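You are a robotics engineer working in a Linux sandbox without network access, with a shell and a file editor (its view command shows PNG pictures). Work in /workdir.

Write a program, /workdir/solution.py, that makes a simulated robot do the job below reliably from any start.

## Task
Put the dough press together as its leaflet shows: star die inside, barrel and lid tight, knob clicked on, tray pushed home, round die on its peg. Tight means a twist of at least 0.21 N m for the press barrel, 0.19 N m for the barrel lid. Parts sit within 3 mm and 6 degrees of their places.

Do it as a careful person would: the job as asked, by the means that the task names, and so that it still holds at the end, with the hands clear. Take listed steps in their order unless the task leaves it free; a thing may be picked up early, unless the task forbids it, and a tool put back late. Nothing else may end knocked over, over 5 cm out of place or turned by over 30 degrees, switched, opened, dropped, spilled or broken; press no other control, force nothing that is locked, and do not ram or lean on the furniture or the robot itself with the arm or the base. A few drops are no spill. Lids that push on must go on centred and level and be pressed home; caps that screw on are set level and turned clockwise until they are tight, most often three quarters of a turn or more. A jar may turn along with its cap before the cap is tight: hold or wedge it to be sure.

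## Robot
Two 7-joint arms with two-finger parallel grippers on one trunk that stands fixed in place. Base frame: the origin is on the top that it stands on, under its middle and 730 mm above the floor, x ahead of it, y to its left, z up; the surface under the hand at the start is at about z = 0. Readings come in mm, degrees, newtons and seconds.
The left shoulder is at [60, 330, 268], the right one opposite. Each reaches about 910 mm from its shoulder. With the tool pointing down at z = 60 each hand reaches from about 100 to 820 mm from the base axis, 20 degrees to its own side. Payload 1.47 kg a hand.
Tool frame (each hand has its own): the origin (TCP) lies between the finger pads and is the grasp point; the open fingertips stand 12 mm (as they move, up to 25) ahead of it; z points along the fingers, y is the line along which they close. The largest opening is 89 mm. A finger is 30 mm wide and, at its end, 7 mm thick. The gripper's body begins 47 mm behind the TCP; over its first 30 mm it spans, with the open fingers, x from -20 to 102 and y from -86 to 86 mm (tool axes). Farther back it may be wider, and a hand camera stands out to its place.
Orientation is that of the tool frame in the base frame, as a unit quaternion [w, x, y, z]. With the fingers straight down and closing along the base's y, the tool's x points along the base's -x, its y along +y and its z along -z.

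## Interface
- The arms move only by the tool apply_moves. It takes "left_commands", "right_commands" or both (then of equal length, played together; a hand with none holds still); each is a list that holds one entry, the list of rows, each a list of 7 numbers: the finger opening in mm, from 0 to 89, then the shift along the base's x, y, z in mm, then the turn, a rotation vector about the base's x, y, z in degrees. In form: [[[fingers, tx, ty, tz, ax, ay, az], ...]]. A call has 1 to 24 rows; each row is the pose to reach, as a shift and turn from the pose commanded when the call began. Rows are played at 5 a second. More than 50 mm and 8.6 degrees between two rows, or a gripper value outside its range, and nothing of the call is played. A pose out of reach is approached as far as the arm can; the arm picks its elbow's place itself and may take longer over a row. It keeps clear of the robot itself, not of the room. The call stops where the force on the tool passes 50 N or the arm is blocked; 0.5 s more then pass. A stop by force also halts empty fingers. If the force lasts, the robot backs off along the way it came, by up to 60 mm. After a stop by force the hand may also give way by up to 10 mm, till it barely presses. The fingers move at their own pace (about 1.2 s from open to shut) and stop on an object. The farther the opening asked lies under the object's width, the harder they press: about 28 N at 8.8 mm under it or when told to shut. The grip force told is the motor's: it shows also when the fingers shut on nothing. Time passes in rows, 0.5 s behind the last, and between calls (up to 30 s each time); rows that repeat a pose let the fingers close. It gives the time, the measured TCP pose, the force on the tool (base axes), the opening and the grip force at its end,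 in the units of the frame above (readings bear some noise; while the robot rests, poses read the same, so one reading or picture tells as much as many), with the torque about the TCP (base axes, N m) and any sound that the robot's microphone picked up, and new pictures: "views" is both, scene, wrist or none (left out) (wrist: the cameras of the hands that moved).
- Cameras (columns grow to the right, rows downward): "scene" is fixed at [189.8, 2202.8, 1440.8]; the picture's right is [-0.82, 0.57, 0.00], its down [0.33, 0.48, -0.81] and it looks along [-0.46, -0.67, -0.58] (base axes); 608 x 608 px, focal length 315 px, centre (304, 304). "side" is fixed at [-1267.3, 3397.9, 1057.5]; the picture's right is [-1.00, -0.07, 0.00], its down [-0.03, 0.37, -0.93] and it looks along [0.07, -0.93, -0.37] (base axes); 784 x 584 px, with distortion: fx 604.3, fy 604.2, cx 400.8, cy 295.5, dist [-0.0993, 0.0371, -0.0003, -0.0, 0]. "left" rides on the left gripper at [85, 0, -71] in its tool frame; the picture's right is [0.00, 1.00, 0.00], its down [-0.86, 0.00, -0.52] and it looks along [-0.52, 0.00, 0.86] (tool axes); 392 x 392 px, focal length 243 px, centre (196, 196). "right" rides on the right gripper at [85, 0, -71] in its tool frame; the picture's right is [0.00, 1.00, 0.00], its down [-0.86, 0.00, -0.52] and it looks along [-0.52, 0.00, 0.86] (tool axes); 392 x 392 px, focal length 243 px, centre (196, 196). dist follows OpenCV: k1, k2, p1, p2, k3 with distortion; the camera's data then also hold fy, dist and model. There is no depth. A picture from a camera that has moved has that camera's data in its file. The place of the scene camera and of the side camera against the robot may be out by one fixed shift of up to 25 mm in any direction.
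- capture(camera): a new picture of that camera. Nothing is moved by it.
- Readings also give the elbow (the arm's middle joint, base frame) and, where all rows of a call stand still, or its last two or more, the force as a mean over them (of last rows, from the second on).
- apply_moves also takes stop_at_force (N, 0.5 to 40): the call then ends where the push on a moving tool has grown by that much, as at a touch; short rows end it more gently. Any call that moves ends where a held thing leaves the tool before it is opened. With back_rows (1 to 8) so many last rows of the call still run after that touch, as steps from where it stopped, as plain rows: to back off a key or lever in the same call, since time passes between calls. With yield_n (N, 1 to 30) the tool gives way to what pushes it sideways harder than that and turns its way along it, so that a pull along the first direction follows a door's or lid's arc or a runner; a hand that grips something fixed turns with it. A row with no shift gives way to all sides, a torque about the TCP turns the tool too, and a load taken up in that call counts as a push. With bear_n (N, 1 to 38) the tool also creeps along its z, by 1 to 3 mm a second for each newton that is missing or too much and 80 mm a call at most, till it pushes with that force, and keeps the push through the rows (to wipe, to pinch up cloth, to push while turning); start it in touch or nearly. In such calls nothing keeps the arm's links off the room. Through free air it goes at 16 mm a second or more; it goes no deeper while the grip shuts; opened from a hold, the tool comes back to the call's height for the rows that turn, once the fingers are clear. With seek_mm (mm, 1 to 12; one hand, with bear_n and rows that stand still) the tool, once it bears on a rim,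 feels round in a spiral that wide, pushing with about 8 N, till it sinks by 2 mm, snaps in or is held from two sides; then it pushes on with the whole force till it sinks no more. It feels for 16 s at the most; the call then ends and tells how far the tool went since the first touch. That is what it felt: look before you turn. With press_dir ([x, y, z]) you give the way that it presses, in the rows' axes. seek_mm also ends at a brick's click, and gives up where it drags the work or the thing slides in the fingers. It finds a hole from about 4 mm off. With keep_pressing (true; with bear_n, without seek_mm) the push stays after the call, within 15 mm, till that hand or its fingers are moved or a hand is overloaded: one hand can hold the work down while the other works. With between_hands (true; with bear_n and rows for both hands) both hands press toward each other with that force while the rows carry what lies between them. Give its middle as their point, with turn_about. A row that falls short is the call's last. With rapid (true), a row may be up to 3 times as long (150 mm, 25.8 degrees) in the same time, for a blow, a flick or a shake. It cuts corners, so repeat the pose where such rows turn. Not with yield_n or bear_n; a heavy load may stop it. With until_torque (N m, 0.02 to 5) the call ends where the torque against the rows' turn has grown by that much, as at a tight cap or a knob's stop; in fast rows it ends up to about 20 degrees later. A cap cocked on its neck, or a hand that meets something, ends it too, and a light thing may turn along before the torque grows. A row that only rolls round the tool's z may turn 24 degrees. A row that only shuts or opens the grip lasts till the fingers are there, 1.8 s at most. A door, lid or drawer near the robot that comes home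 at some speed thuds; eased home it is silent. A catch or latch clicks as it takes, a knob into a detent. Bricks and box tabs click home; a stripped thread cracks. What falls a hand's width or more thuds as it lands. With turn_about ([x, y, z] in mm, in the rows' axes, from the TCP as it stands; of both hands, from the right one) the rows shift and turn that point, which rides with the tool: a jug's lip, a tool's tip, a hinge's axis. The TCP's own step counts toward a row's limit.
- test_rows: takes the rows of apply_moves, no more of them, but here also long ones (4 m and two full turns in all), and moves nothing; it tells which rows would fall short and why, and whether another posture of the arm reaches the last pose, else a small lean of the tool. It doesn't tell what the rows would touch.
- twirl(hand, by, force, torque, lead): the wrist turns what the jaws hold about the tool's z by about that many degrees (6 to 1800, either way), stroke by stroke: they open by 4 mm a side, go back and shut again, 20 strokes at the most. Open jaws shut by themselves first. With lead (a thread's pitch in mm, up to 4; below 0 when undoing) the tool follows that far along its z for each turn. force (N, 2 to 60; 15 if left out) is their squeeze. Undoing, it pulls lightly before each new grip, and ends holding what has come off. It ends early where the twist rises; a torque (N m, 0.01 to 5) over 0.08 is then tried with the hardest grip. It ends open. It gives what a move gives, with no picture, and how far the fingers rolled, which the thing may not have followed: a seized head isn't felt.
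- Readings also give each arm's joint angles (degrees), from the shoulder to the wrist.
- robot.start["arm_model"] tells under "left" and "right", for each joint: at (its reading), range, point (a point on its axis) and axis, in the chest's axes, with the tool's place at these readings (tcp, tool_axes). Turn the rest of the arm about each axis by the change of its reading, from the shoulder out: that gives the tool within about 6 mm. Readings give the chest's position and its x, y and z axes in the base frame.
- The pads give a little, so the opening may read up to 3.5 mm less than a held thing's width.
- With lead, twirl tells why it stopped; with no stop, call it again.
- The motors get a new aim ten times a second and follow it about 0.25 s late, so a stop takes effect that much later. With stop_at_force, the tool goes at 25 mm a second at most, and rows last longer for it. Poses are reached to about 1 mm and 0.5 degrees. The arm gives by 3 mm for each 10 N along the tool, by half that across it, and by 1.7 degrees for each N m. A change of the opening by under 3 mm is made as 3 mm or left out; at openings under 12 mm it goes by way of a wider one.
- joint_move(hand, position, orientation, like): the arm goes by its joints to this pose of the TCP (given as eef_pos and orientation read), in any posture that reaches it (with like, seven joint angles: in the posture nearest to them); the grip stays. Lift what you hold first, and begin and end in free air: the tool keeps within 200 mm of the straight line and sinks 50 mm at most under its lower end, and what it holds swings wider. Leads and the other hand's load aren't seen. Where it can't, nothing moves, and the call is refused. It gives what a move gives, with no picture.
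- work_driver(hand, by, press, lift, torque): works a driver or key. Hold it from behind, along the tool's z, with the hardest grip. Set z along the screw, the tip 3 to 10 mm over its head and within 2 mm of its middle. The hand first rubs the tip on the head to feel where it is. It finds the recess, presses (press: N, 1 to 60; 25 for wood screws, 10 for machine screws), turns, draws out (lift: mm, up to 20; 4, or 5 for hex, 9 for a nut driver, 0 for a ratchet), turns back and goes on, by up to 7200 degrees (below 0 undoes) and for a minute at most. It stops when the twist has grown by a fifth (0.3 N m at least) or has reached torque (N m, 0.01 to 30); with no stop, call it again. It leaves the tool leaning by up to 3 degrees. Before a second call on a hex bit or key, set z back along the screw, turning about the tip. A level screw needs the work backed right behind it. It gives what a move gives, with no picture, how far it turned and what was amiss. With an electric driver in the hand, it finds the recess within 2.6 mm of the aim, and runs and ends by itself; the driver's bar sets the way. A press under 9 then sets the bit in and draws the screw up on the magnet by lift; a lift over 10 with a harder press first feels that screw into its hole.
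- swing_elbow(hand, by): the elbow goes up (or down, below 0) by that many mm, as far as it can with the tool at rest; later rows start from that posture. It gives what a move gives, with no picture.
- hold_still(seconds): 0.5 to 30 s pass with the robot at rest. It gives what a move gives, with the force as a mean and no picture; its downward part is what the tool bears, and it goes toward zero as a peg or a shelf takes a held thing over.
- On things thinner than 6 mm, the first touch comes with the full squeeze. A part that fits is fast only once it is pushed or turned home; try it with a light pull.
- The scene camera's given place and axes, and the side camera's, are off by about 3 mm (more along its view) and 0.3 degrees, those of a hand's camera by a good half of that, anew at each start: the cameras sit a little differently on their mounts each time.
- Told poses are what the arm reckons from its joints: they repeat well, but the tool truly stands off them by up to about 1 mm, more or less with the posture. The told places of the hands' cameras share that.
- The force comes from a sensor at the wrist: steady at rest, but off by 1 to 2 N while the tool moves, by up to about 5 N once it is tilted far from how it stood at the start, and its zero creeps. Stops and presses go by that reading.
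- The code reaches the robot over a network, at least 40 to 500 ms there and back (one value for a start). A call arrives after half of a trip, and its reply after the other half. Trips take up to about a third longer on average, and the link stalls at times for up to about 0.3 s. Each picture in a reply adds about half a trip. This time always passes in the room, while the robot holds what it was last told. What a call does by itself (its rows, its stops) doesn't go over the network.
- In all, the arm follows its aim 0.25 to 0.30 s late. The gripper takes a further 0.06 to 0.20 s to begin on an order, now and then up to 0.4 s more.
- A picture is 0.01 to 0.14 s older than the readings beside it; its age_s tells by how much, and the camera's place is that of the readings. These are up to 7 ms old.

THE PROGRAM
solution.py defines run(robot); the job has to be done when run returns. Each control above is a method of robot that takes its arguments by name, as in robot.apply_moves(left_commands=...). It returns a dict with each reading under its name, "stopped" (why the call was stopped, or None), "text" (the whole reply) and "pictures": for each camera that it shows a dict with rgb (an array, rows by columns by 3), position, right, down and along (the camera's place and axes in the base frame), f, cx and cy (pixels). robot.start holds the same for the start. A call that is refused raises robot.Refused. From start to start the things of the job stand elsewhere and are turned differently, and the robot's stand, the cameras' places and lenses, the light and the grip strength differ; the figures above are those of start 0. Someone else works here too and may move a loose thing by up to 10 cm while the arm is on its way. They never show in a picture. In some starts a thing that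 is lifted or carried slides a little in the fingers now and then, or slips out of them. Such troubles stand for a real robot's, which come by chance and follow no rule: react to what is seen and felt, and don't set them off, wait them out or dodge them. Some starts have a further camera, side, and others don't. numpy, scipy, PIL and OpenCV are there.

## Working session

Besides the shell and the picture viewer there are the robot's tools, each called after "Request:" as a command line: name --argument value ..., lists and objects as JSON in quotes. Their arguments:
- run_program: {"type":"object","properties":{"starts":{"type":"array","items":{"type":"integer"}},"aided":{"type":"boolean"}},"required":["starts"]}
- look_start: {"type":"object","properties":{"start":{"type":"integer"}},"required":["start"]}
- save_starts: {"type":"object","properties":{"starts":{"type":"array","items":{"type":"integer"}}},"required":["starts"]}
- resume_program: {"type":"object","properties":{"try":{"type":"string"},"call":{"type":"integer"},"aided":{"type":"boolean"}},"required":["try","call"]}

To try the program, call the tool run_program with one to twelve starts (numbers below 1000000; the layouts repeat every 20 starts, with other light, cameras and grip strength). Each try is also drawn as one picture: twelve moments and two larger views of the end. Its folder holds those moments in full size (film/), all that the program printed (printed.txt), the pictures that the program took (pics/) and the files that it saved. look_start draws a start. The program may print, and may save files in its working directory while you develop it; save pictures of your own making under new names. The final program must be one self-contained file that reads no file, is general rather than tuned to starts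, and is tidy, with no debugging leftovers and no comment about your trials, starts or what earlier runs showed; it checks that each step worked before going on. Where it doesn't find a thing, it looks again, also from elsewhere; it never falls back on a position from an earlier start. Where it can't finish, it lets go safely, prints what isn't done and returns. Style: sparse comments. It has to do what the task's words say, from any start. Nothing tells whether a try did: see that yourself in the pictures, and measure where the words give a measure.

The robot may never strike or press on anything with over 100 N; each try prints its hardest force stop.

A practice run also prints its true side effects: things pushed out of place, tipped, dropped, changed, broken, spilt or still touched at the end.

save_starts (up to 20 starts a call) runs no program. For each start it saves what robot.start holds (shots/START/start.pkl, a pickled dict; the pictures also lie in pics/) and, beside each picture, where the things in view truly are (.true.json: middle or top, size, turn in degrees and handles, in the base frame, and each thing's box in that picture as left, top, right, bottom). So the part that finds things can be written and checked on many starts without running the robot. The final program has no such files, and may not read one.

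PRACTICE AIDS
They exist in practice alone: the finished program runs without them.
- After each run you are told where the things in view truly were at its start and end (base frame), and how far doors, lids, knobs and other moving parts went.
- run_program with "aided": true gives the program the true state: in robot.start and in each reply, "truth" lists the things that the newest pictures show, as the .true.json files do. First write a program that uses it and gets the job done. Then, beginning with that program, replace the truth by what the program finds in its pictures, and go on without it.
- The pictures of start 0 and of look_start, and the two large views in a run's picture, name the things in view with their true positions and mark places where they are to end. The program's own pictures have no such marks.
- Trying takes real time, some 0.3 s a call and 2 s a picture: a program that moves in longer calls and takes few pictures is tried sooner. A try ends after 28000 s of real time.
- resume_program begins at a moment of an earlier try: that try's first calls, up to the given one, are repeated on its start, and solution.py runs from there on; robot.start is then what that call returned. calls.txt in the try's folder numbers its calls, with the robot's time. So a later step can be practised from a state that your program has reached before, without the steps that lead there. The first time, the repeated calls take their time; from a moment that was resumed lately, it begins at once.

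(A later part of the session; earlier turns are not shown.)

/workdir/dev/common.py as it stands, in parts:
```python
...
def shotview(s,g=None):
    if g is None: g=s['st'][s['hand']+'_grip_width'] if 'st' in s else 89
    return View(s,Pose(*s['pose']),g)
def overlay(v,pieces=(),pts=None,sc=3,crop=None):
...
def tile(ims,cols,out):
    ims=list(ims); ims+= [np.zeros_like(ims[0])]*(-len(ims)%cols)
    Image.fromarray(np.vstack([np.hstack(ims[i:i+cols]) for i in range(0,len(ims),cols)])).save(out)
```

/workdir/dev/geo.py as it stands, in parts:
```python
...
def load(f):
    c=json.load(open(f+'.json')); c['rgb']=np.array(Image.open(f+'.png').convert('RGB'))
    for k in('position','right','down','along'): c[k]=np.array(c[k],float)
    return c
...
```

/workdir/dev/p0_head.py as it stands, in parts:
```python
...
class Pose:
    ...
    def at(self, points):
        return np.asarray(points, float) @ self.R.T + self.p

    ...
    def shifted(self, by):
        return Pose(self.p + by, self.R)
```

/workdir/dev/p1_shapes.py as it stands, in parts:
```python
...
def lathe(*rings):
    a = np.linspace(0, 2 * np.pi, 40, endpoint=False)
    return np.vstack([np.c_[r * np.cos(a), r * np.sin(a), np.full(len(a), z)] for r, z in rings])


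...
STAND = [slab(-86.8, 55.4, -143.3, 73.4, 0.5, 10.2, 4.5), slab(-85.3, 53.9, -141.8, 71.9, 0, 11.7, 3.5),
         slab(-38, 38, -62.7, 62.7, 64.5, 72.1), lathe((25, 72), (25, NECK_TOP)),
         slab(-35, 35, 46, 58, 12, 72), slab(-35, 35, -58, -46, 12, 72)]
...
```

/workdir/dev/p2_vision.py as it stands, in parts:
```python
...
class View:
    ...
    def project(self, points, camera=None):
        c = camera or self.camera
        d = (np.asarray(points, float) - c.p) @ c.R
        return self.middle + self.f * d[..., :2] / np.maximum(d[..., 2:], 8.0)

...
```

```bash
cd /workdir && cat dev/e3.py dev/dbg.py dev/common.py dev/shots.py; ls runs runs/005_start1 shots/1
```

```text
def stand_up(self):
    name="press barrel"; bench=self.bench
    plans={}
    def plan(name):
        barrel=bench.parts[name]
        up=barrel.R.T@Z; up[2]=0; up/=norm(up)
        grasps=[]
        for tilt,side in itertools.product((0,15,30,45,55),(1,-1)):
            z=-up*np.cos(np.radians(tilt))-Z*np.sin(np.radians(tilt)); y=side*np.cross(up,Z)
            grasps.append(Pose(56*Z-8*z,np.c_[np.cross(y,z),y,z]))
        spots=np.array([(x,y,0) for x in range(160,561,40) for y in range(-480,361,40)],float)
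        room=np.min([np.minimum(bench.room_distance(spots+z*Z),bench.clutter_distance(spots+z*Z,(name,))) for z in (10,60)],0)
        spots=spots[room>85]
        def penalty(hand):
            d=norm(spots-self.arms[hand].foot); near=spots[(d>300)&(d<620)]
            near=near[np.argsort(norm(near-barrel.p))][:16:2]
            out=[]
            for k,g in enumerate(grasps):
                T=[upright(*s[:2],a)*g for s in near for a in YAWS[::2]]
                things,table=self.tool_gap(np.array([t.p for t in T]),np.array([t.R for t in T]),hand_balls(70),(name,))
                keep=np.nonzero((things>20)&(table>8))[0]
                if not len(keep): out.append(100); continue
                q,cost=self.postures(hand,[[T[i].shifted(155*Z),T[i]] for i in keep])
                cost+=np.maximum(0,45-things[keep])**2/100
                b=np.argmin(cost); plans[hand,k]=T[keep[b]]*g.inverse(),q[b]; out.append(cost[b])
            print(hand,np.array(out))
            return np.array(out)
        return grasps,penalty
    hand,k=self.pick(name,plan)
    spot,q=plans[hand,k]; print('spot',spot.p,k)
    self.travel(hand,q)
    self.look(hand)
    goal=spot*self.load[hand][1].inverse()
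    self.go(hand,goal.shifted(15*Z)); self.look(hand)
    self.line(hand,goal.shifted(-6*Z),step=2,stop_at_force=5)
    self.let_go(hand,22)
    bench.parts[name]=spot
    now=self.pose(hand); self.go(hand,now.shifted(-55*now.R[:,2]+10*Z)); self.look(hand)

def run(robot):
    s=Hands(robot); s.survey(); b=s.bench
    print('stand',b.stand.p,heading(b.stand.R[:,0]),'cal',np.round(s.calibration,2).tolist(),'leaflet',b.leaflet and b.leaflet.p)
    for n,p in b.parts.items(): print(n,p.at([0,0,PARTS[n].height/2]),round(s.doubt[n],1),TRUTH.get(n,{}).get('centre'))
    above=lambda n:(s.from_above(n),None)
    def put(name,seat,entry,depth=6):
        hand,_=s.pick(name,above)
        goal=s.carry_to(hand,name,seat,entry); v=s.look(hand); st=fit_stand(v,b.stand); print('stand now',st and st.p)
        s.trim(hand,goal.shifted((entry+5)*Z)); s.look(hand)
        s.line(hand,goal.shifted(-depth*Z),step=2,stop_at_force=6)
        print('FOOT',name,(s.pose(hand)*s.load[hand][1]).p,'seat',seat); s.look(hand)
        s.fitted.add(name); b.parts[name]=s.pose(hand)*s.load[hand][1]
        return hand
    def off(hand,name):
        s.let_go(hand); s.go(hand,s.pose(hand).shifted(60*Z)); s.look(hand); print(name,TRUTH.get(name))
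    off(put('star die',b.stand.at([0,0,82]),4),'star die')
    stand_up(s)
    h=put('press barrel',b.stand.at([0,0,76]),20)
    s.call('twirl',hand=h,by=1200,force=15,torque=0.3,lead=3); s.load[h]=None; s.opening[h]=s.width(h); off(h,'press barrel')
    off(put('plunger',b.stand.at([0,0,94]),90),'plunger')
    h=put('barrel lid',b.stand.at([0,0,168]),55)
    s.call('twirl',hand=h,by=1200,force=15,torque=0.3,lead=3); s.load[h]=None; s.opening[h]=s.width(h); off(h,'barrel lid')
    h=put('palm knob',b.stand.at([0,0,205]),16)
    s.line(h,s.pose(h).shifted(-20*Z),step=1,stop_at_force=30); off(h,'palm knob')
    off(put('round die',b.stand.at([*PEG[:2],12]),30),'round die')


import pickle as _pk, time as _time
np.set_printoptions(suppress=True,linewidth=200,precision=1)
SHOTS=[]; TRUTH={}; NCALL=[0]
_call=Mover.call
def _logged(self,control,**a):
    import sys
    f=sys._getframe(1); names=[]
    while f and len(names)<5 and f.f_code.co_name not in('run','<module>'):
        if f.f_code.co_name not in('play','<genexpr>','<lambda>','_look'): names.append(f.f_code.co_name)
        f=f.f_back
    where='<'.join(names)
    try: r=_call(self,control,**a)
    except Trouble as e:
        print('REFUSED',where,e); raise
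    NCALL[0]+=1
    if r.get('truth'): TRUTH.update({o['name']:o for o in r['truth']})
    h=a.get('hand') or a.get('camera') or ('left' if 'left_commands' in a else 'right' if 'right_commands' in a else None)
    if control=='capture':
        SHOTS.append(dict(r['pictures'][h],hand=h,tag=where.replace('look<',''),pose=(self.pose(h).p,self.pose(h).R),st={k:v for k,v in self.state.items() if k not in('pictures','arm_model','text')},
          fix=self.fix[h] and (self.fix[h].p,self.fix[h].R),load=self.load[h] and (self.load[h][0],self.load[h][1].p,self.load[h][1].R),truth=r.get('truth'),call=NCALL[0],
          stand=self.bench.stand and (self.bench.stand.p,self.bench.stand.R),parts={n:(p.p,p.R) for n,p in self.bench.parts.items()}))
        print(f'{NCALL[0]} shot{len(SHOTS)-1} {h} {where}')
    elif h:
        known=('clock','left_','right_','chest','head pan','left joints','right joints','hardest press','stops so far')
        extra=[l for l in r['text'].split('\n') if not l.startswith(known)]
        opt={k:v for k,v in a.items() if k not in('hand','position','orientation','like') and 'commands' not in k}
        P=self.pose(h)
        print(f"{NCALL[0]} t{r['clock']} {h[0]} {where} {opt or ''} p{P.p} tilt{np.degrees(np.arccos(np.clip(-P.R[2,2],-1,1))):.1f} F{self.force(h)} M{r[h+'_moment']} w{self.width(h)}/{r[h+'_finger_force']} q{self.joints(h).round().astype(int).tolist()}"+(f" like-err{np.abs(self.joints(h)-a['like']).max():.0f}" if 'like' in a else '')+(' !! '+' | '.join(extra) if extra else ''))
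    return r
Mover.call=_logged
def _save():
    _pk.dump(SHOTS,open('shots.pkl','wb'))
_run=run
def run(robot):
    t=_time.process_time()
    try: _run(robot)
    finally:
        _save(); print('cpu',round(_time.process_time()-t),'calls',NCALL[0])
import pickle,json,sys,glob
from PIL import Image
for f in sorted(glob.glob('/workdir/dev/p[0-9]_*.py')): exec(compile(open(f).read(),f,'exec'))
np.set_printoptions(suppress=True,linewidth=200,precision=2)
def q2R(q): return Rotation.from_quat([q[1],q[2],q[3],q[0]]).as_matrix()
def startview(i,h):
    s=pickle.load(open(f'/workdir/shots/{i}/start.pkl','rb'))
    return View(s['pictures'][h],Pose(np.array(s[h+'_eef_pos']),q2R(s[h+'_orientation'])),89)
def shotview(s,g=None):
    if g is None: g=s['st'][s['hand']+'_grip_width'] if 'st' in s else 89
    return View(s,Pose(*s['pose']),g)
def overlay(v,pieces=(),pts=None,sc=3,crop=None):
    im=cv2.resize(np.clip(v.rgb,0,255).astype(np.uint8),None,fx=sc,fy=sc,interpolation=cv2.INTER_CUBIC)
    for p in pieces:
        h=cv2.convexHull(((v.project(p)+0.5)*sc-0.5).astype(np.float32))
        cv2.polylines(im,[np.round(h*8).astype(np.int32)],True,(255,255,255),1,cv2.LINE_AA,3)
    if pts is not None:
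        for q in pts:
            x,y=np.round((q+0.5)*sc-0.5).astype(int)
            if 0<=x<im.shape[1] and 0<=y<im.shape[0]: im[y,x]=(0,255,255)
    if crop is not None:
        c,w=crop; x,y=(np.array(c)*sc).astype(int); im=np.pad(im,((w,w),(w,w),(0,0)))[y+w//2:y+w//2+w,x+w//2:x+w//2+w]
    return im[::-1,::-1]
def tile(ims,cols,out):
    ims=list(ims); ims+= [np.zeros_like(ims[0])]*(-len(ims)%cols)
    Image.fromarray(np.vstack([np.hstack(ims[i:i+cols]) for i in range(0,len(ims),cols)])).save(out)
import pickle,sys
from PIL import Image, ImageDraw
def sheet(S,out,cols=4,scale=1.0,rot=180):
    ims=[]
    for k,s in S:
        i=Image.fromarray(s['rgb']).rotate(rot); i=i.resize((int(i.width*scale),int(i.height*scale)),Image.LANCZOS)
        ImageDraw.Draw(i).text((3,12),f"{k} {s.get('hand','')} {s.get('tag','')}",fill=(255,0,0)); ims.append(i)
    w=max(i.width for i in ims);h=max(i.height for i in ims)
    m=Image.new('RGB',(w*cols,h*((len(ims)+cols-1)//cols)))
    for k,i in enumerate(ims): m.paste(i,((k%cols)*w,(k//cols)*h))
    m.save(out)
if __name__=='__main__':
    S=pickle.load(open(sys.argv[1]+'/shots.pkl','rb'))
    if len(sys.argv)==2: print([(k,s['tag']) for k,s in enumerate(S)])
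    else: sheet([(int(k),S[int(k)]) for k in sys.argv[5:]],sys.argv[2],int(sys.argv[3]),float(sys.argv[4]))
runs:
002_start1
003_start1
004_start0
005_start1

runs/005_start1:
calls.txt
film
film.png
pics
printed.txt
shots.pkl
solution.py

shots/1:
pics
start.pkl
```

```bash
cd /workdir && python3 dev/shots.py runs/005_start1; python3 dev/shots.py runs/005_start1 v/a.png 4 1.0 10 11 12 13 14 15 16 17 25 26 27 28 ; ls shots/1/pics; python3 -c "
import json
for o in json.load(open('shots/1/pics/000_scene.true.json')) if isinstance(json.load(open('shots/1/pics/000_scene.true.json')),list) else json.load(open('shots/1/pics/000_scene.true.json')).items(): print(o)
" | cut -c1-400
```

```text
[(0, 'find_stand<survey'), (1, 'look_at<survey'), (2, 'look_at<survey'), (3, 'look_at<survey'), (4, 'look_at<survey'), (5, 'look_at<survey'), (6, 'look_at<survey'), (7, 'look_at<search<survey'), (8, 'still_there<pick<put'), (9, 'still_there<pick<put'), (10, 'pick<put'), (11, 'pick<put'), (12, 'put'), (13, 'put'), (14, 'put'), (15, 'off'), (16, 'still_there<pick<stand_up'), (17, 'still_there<pick<stand_up'), (18, 'pick<stand_up'), (19, 'pick<stand_up'), (20, 'stand_up'), (21, 'stand_up'), (22, 'stand_up'), (23, 'still_there<pick<put'), (24, 'still_there<pick<put'), (25, 'pick<put'), (26, 'pick<put'), (27, 'put'), (28, 'put'), (29, 'put'), (30, 'off')]
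000_left.json
000_left.png
000_left.true.json
000_right.json
000_right.png
000_right.true.json
000_scene.json
000_scene.png
000_scene.true.json
000_side.json
000_side.png
000_side.true.json
('time_s', 0.0)
('things', [{'name': 'star die', 'centre': [232.0, 148.0, 6.0], 'size': [43.0, 43.0, 12.0], 'yaw': 115.0, 'tilt': 0, 'foot_top_z': [0.0, 12.0], 'box': [261, 304, 275, 318]}, {'name': 'plunger', 'centre': [121.0, 136.0, 63.0], 'size': [35.0, 35.0, 125.0], 'yaw': -120.0, 'tilt': 0, 'foot_top_z': [0.0, 125.0], 'box': [259, 329, 272, 351]}, {'name': 'catch tray', 'centre': [380.0, 383.0, 13.0], 'size'
```

View /workdir/v/a.png

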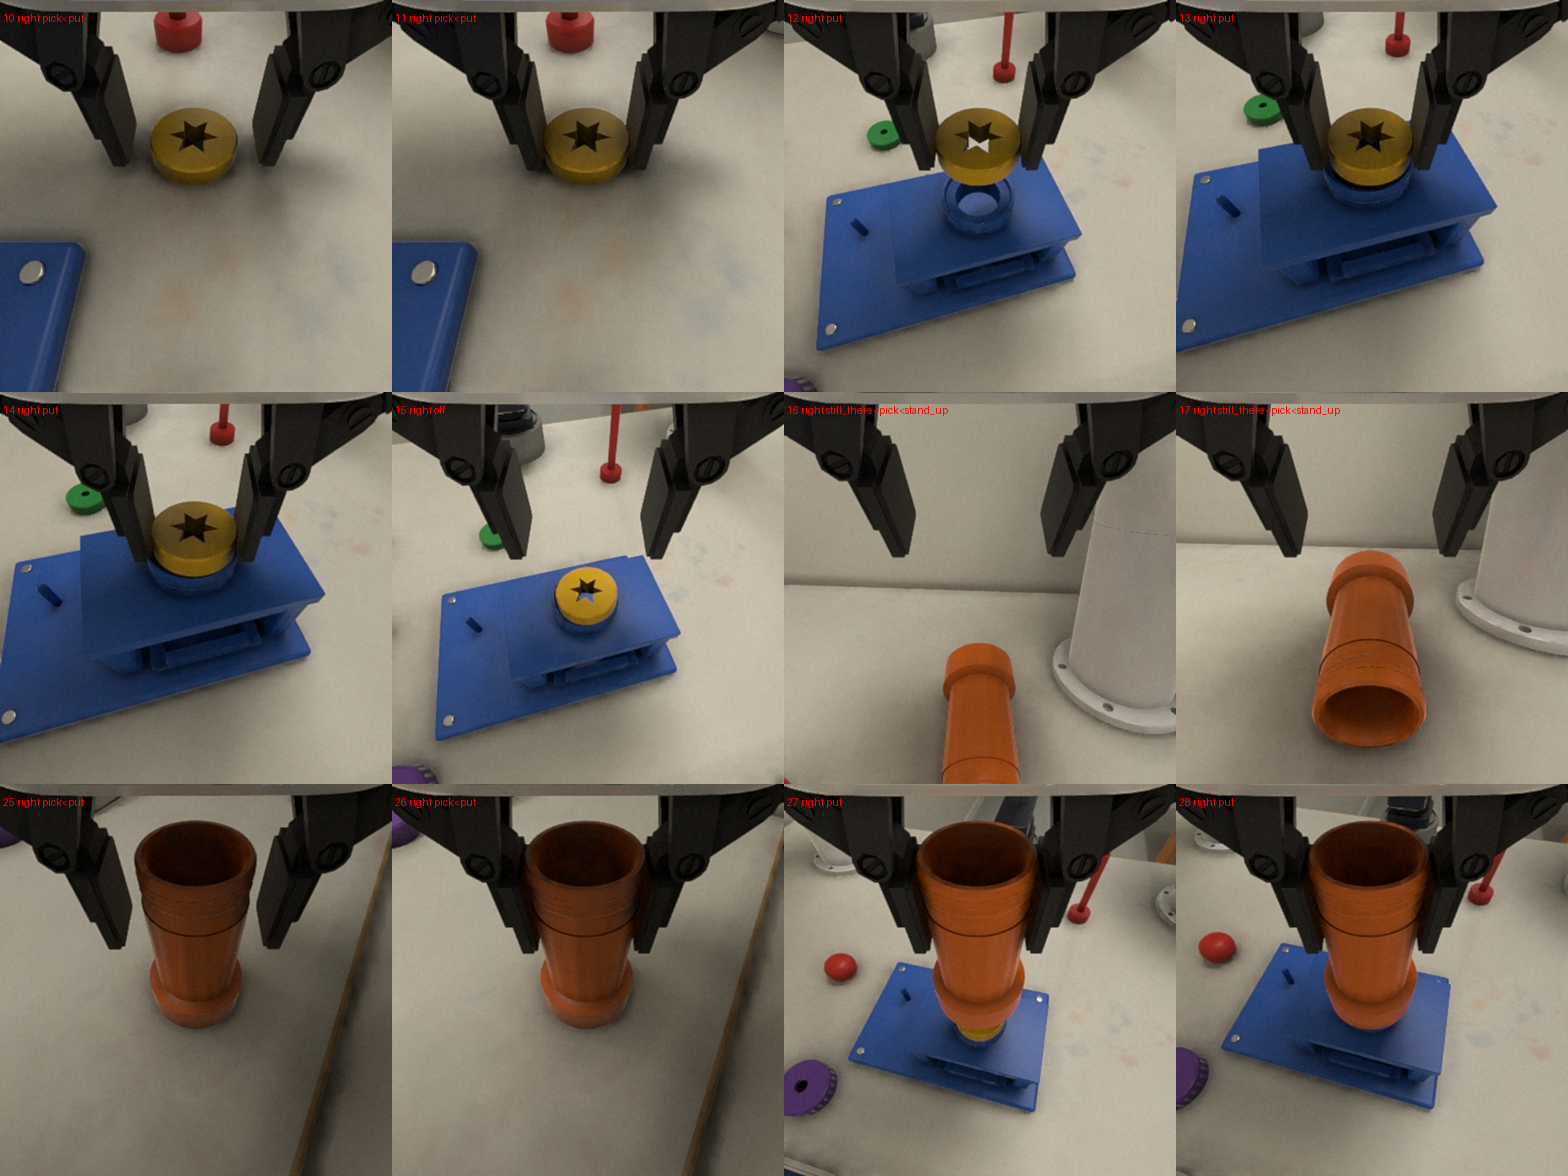

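```bash
cd /workdir && cat dev/geo.py; cat > /tmp/a.py <<'E'
exec(open('/workdir/dev/common.py').read())
S=pickle.load(open('runs/005_start1/shots.pkl','rb'))
fix={s['hand']:Pose(*s['fix']) for s in S if s['fix']}
stand=Pose(*S[-1]['stand']); print(stand)
ims=[]
for k in (1,2,3,4,5,6,12,15):
    s=S[k]; v=shotview(s); v.camera=v.told*fix[s['hand']]
    c=v.project(stand.at([0,0,80]))
    im=overlay(v,[stand.at(lathe((25,86))),stand.at(STAND[2])],sc=5,crop=(c,480))
    ims.append(np.clip(im.astype(float)*1.5,0,255).astype(np.uint8))
tile(ims,4,'v/a.png')
E
python3 /tmp/a.py
```

```text
import numpy as np, json
from PIL import Image
def load(f):
    c=json.load(open(f+'.json')); c['rgb']=np.array(Image.open(f+'.png').convert('RGB'))
    for k in('position','right','down','along'): c[k]=np.array(c[k],float)
    return c
def ray(c,u,v):
    d=c['along']+(u-c['cx'])/c['f']*c['right']+(v-c['cy'])/c['f']*c['down']; return d/np.linalg.norm(d)
def proj(c,P):
    d=np.asarray(P,float)-c['position']; z=d@c['along']
    return np.stack([c['cx']+c['f']*(d@c['right'])/z,c['cy']+c['f']*(d@c['down'])/z],-1)
def tri(obs):
    A=np.zeros((3,3));b=np.zeros(3)
    for c,u,v in obs:
        d=ray(c,u,v);M=np.eye(3)-np.outer(d,d);A+=M;b+=M@c['position']
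    p=np.linalg.solve(A,b); return p,[np.round(proj(c,p)-[u,v],1).tolist() for c,u,v in obs]
def onz(c,u,v,z):
    d=ray(c,u,v); return c['position']+d*(z-c['position'][2])/d[2]
Pose(p=array([373.02,  31.07,   0.  ]), R=array([[ 1., -0.,  0.],
       [ 0.,  1.,  0.],
       [ 0.,  0.,  1.]]))
```

View /workdir/v/a.png

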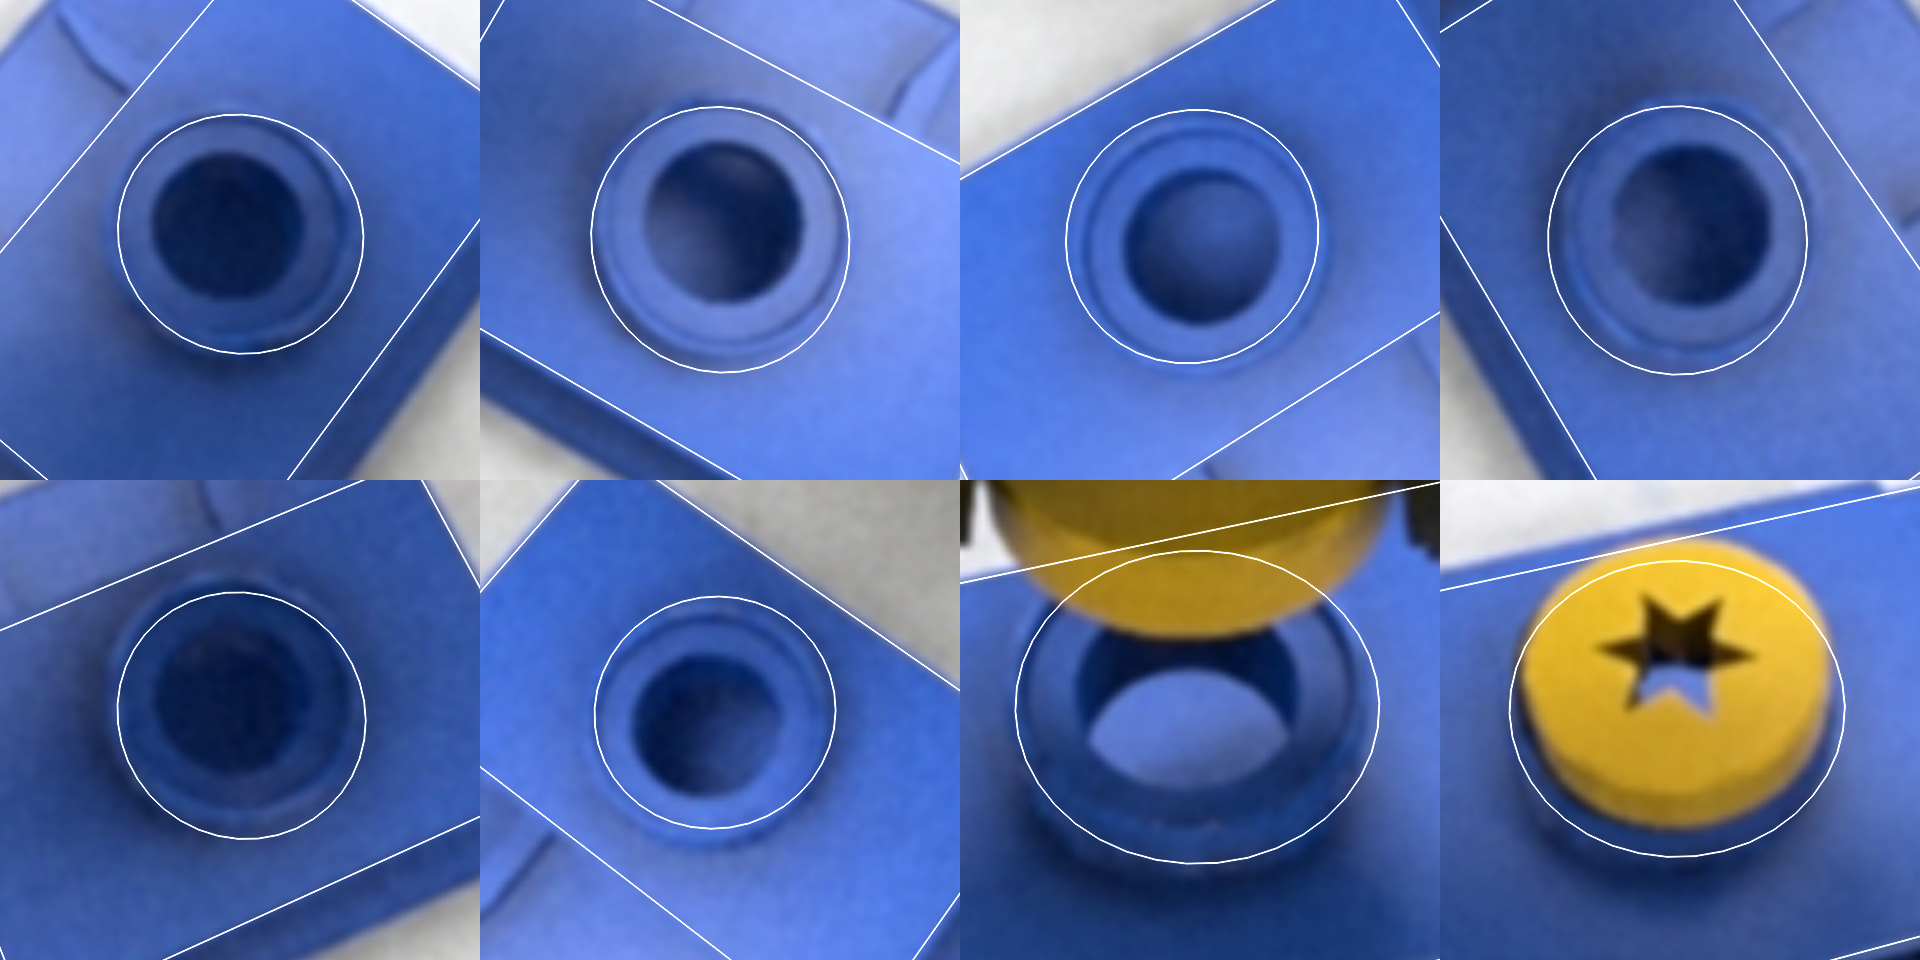

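```bash
cd /workdir && cat > /tmp/a.py <<'E'
exec(open('/workdir/dev/common.py').read())
S=pickle.load(open('runs/005_start1/shots.pkl','rb'))
fix={s['hand']:Pose(*s['fix']) for s in S if s['fix']}
stand=Pose(*S[-1]['stand'])
V=[]
for k in (1,2,3,4,5,6):
    s=S[k]; v=shotview(s); v.camera=v.told*fix[s['hand']]; V.append(v)
a=np.linspace(0,2*np.pi,90,endpoint=False); u=np.c_[np.cos(a),np.sin(a),0*a]
from scipy.optimize import minimize
def score(x):
    t=0
    for v in V:
        g=v.rgb.sum(2)
        f=lambda r:map_coordinates(g,v.project(stand.at(x[:3]+r*u)).T[::-1],order=1)
        t+=np.mean((f(x[3]+.7)-f(x[3]-.7)))
    return -t
r=minimize(score,[-3,-1,84,15],method='Nelder-Mead',options=dict(initial_simplex=np.array([-3,-1,84,15])+np.vstack([np.zeros(4),np.eye(4)])));print(r.x)
def rect(v,z,x0,x1,y0,y1,sc):
    xs=np.arange(x1,x0,-1/sc); ys=np.arange(y1,y0,-1/sc)
    P=np.stack(np.broadcast_arrays(xs[:,None],ys[None],z),-1)
    uv=v.project(stand.at(P)).astype(np.float32)
    im=cv2.remap(v.rgb,uv[...,0],uv[...,1],cv2.INTER_CUBIC)
    im=np.clip(im/np.percentile(im[...,2],80)*230,0,255).astype(np.uint8)
    for x in range(x0+(-x0)%10,x1,10):
        for y in range(y0+(-y0)%10,y1,10):
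            cv2.circle(im,(int((y1-y)*sc),int((x1-x)*sc)),2 if x%50==0 and y%50==0 else 0,(255,255,0),-1)
    return im
tile([rect(v,12,-100,70,-150,80,2.6) for v in V],3,'v/a.png')
E
python3 /tmp/a.py
```

```text
[-3.12 -0.54 85.52 15.47]
```

View /workdir/v/a.png

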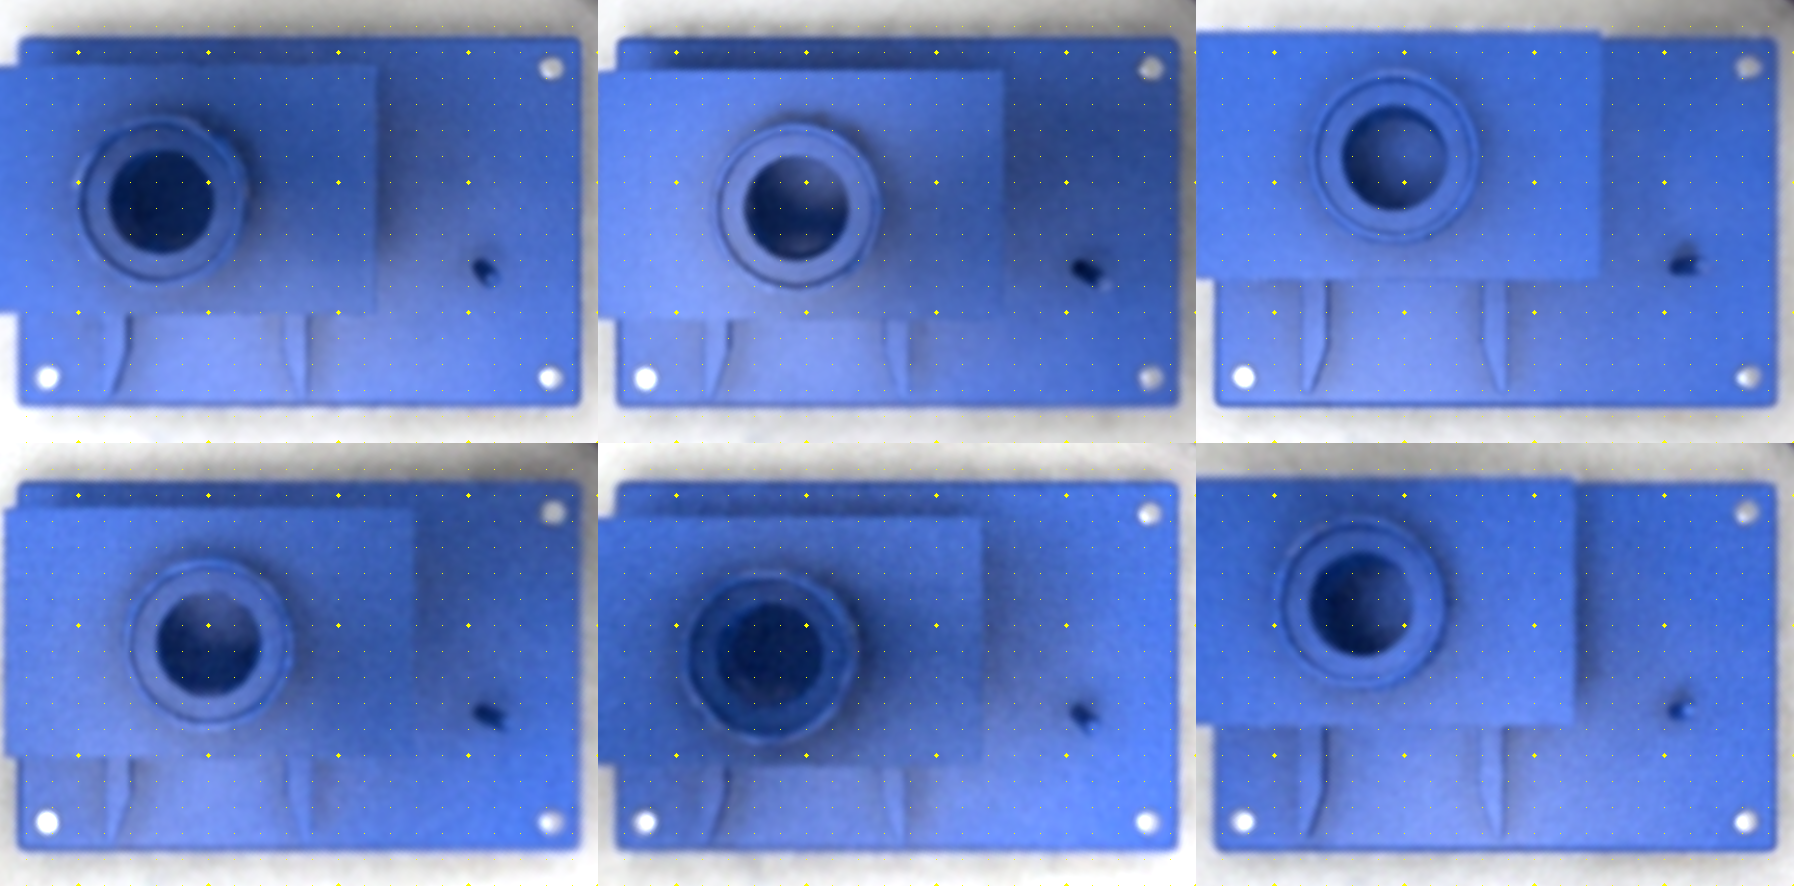

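```bash
cd /workdir && cat > /tmp/a.py <<'E'
exec(open('/workdir/dev/common.py').read())
S=pickle.load(open('runs/005_start1/shots.pkl','rb'))
fix={s['hand']:Pose(*s['fix']) for s in S if s['fix']}
stand=Pose(*S[-1]['stand']); stand=stand.shifted(np.array([-3.1,-0.6,0]))
ims=[]
peg=np.array([-29,-102.5,0])
for k in (1,2,3,4,5,6,12,13,14,15,27,28):
    s=S[k]; v=shotview(s); v.camera=v.told*fix[s['hand']]
    c=v.project(stand.at(peg+[0,0,25]))
    im=overlay(v,[stand.at(lathe((3.5,12))+peg),stand.at(lathe((3.5,36))+peg)],sc=10,crop=(c,400))
    ims.append(np.clip(im.astype(float)*1.5,0,255).astype(np.uint8))
tile(ims,4,'v/a.png')
E
python3 /tmp/a.py
```

```text
(no output)
```

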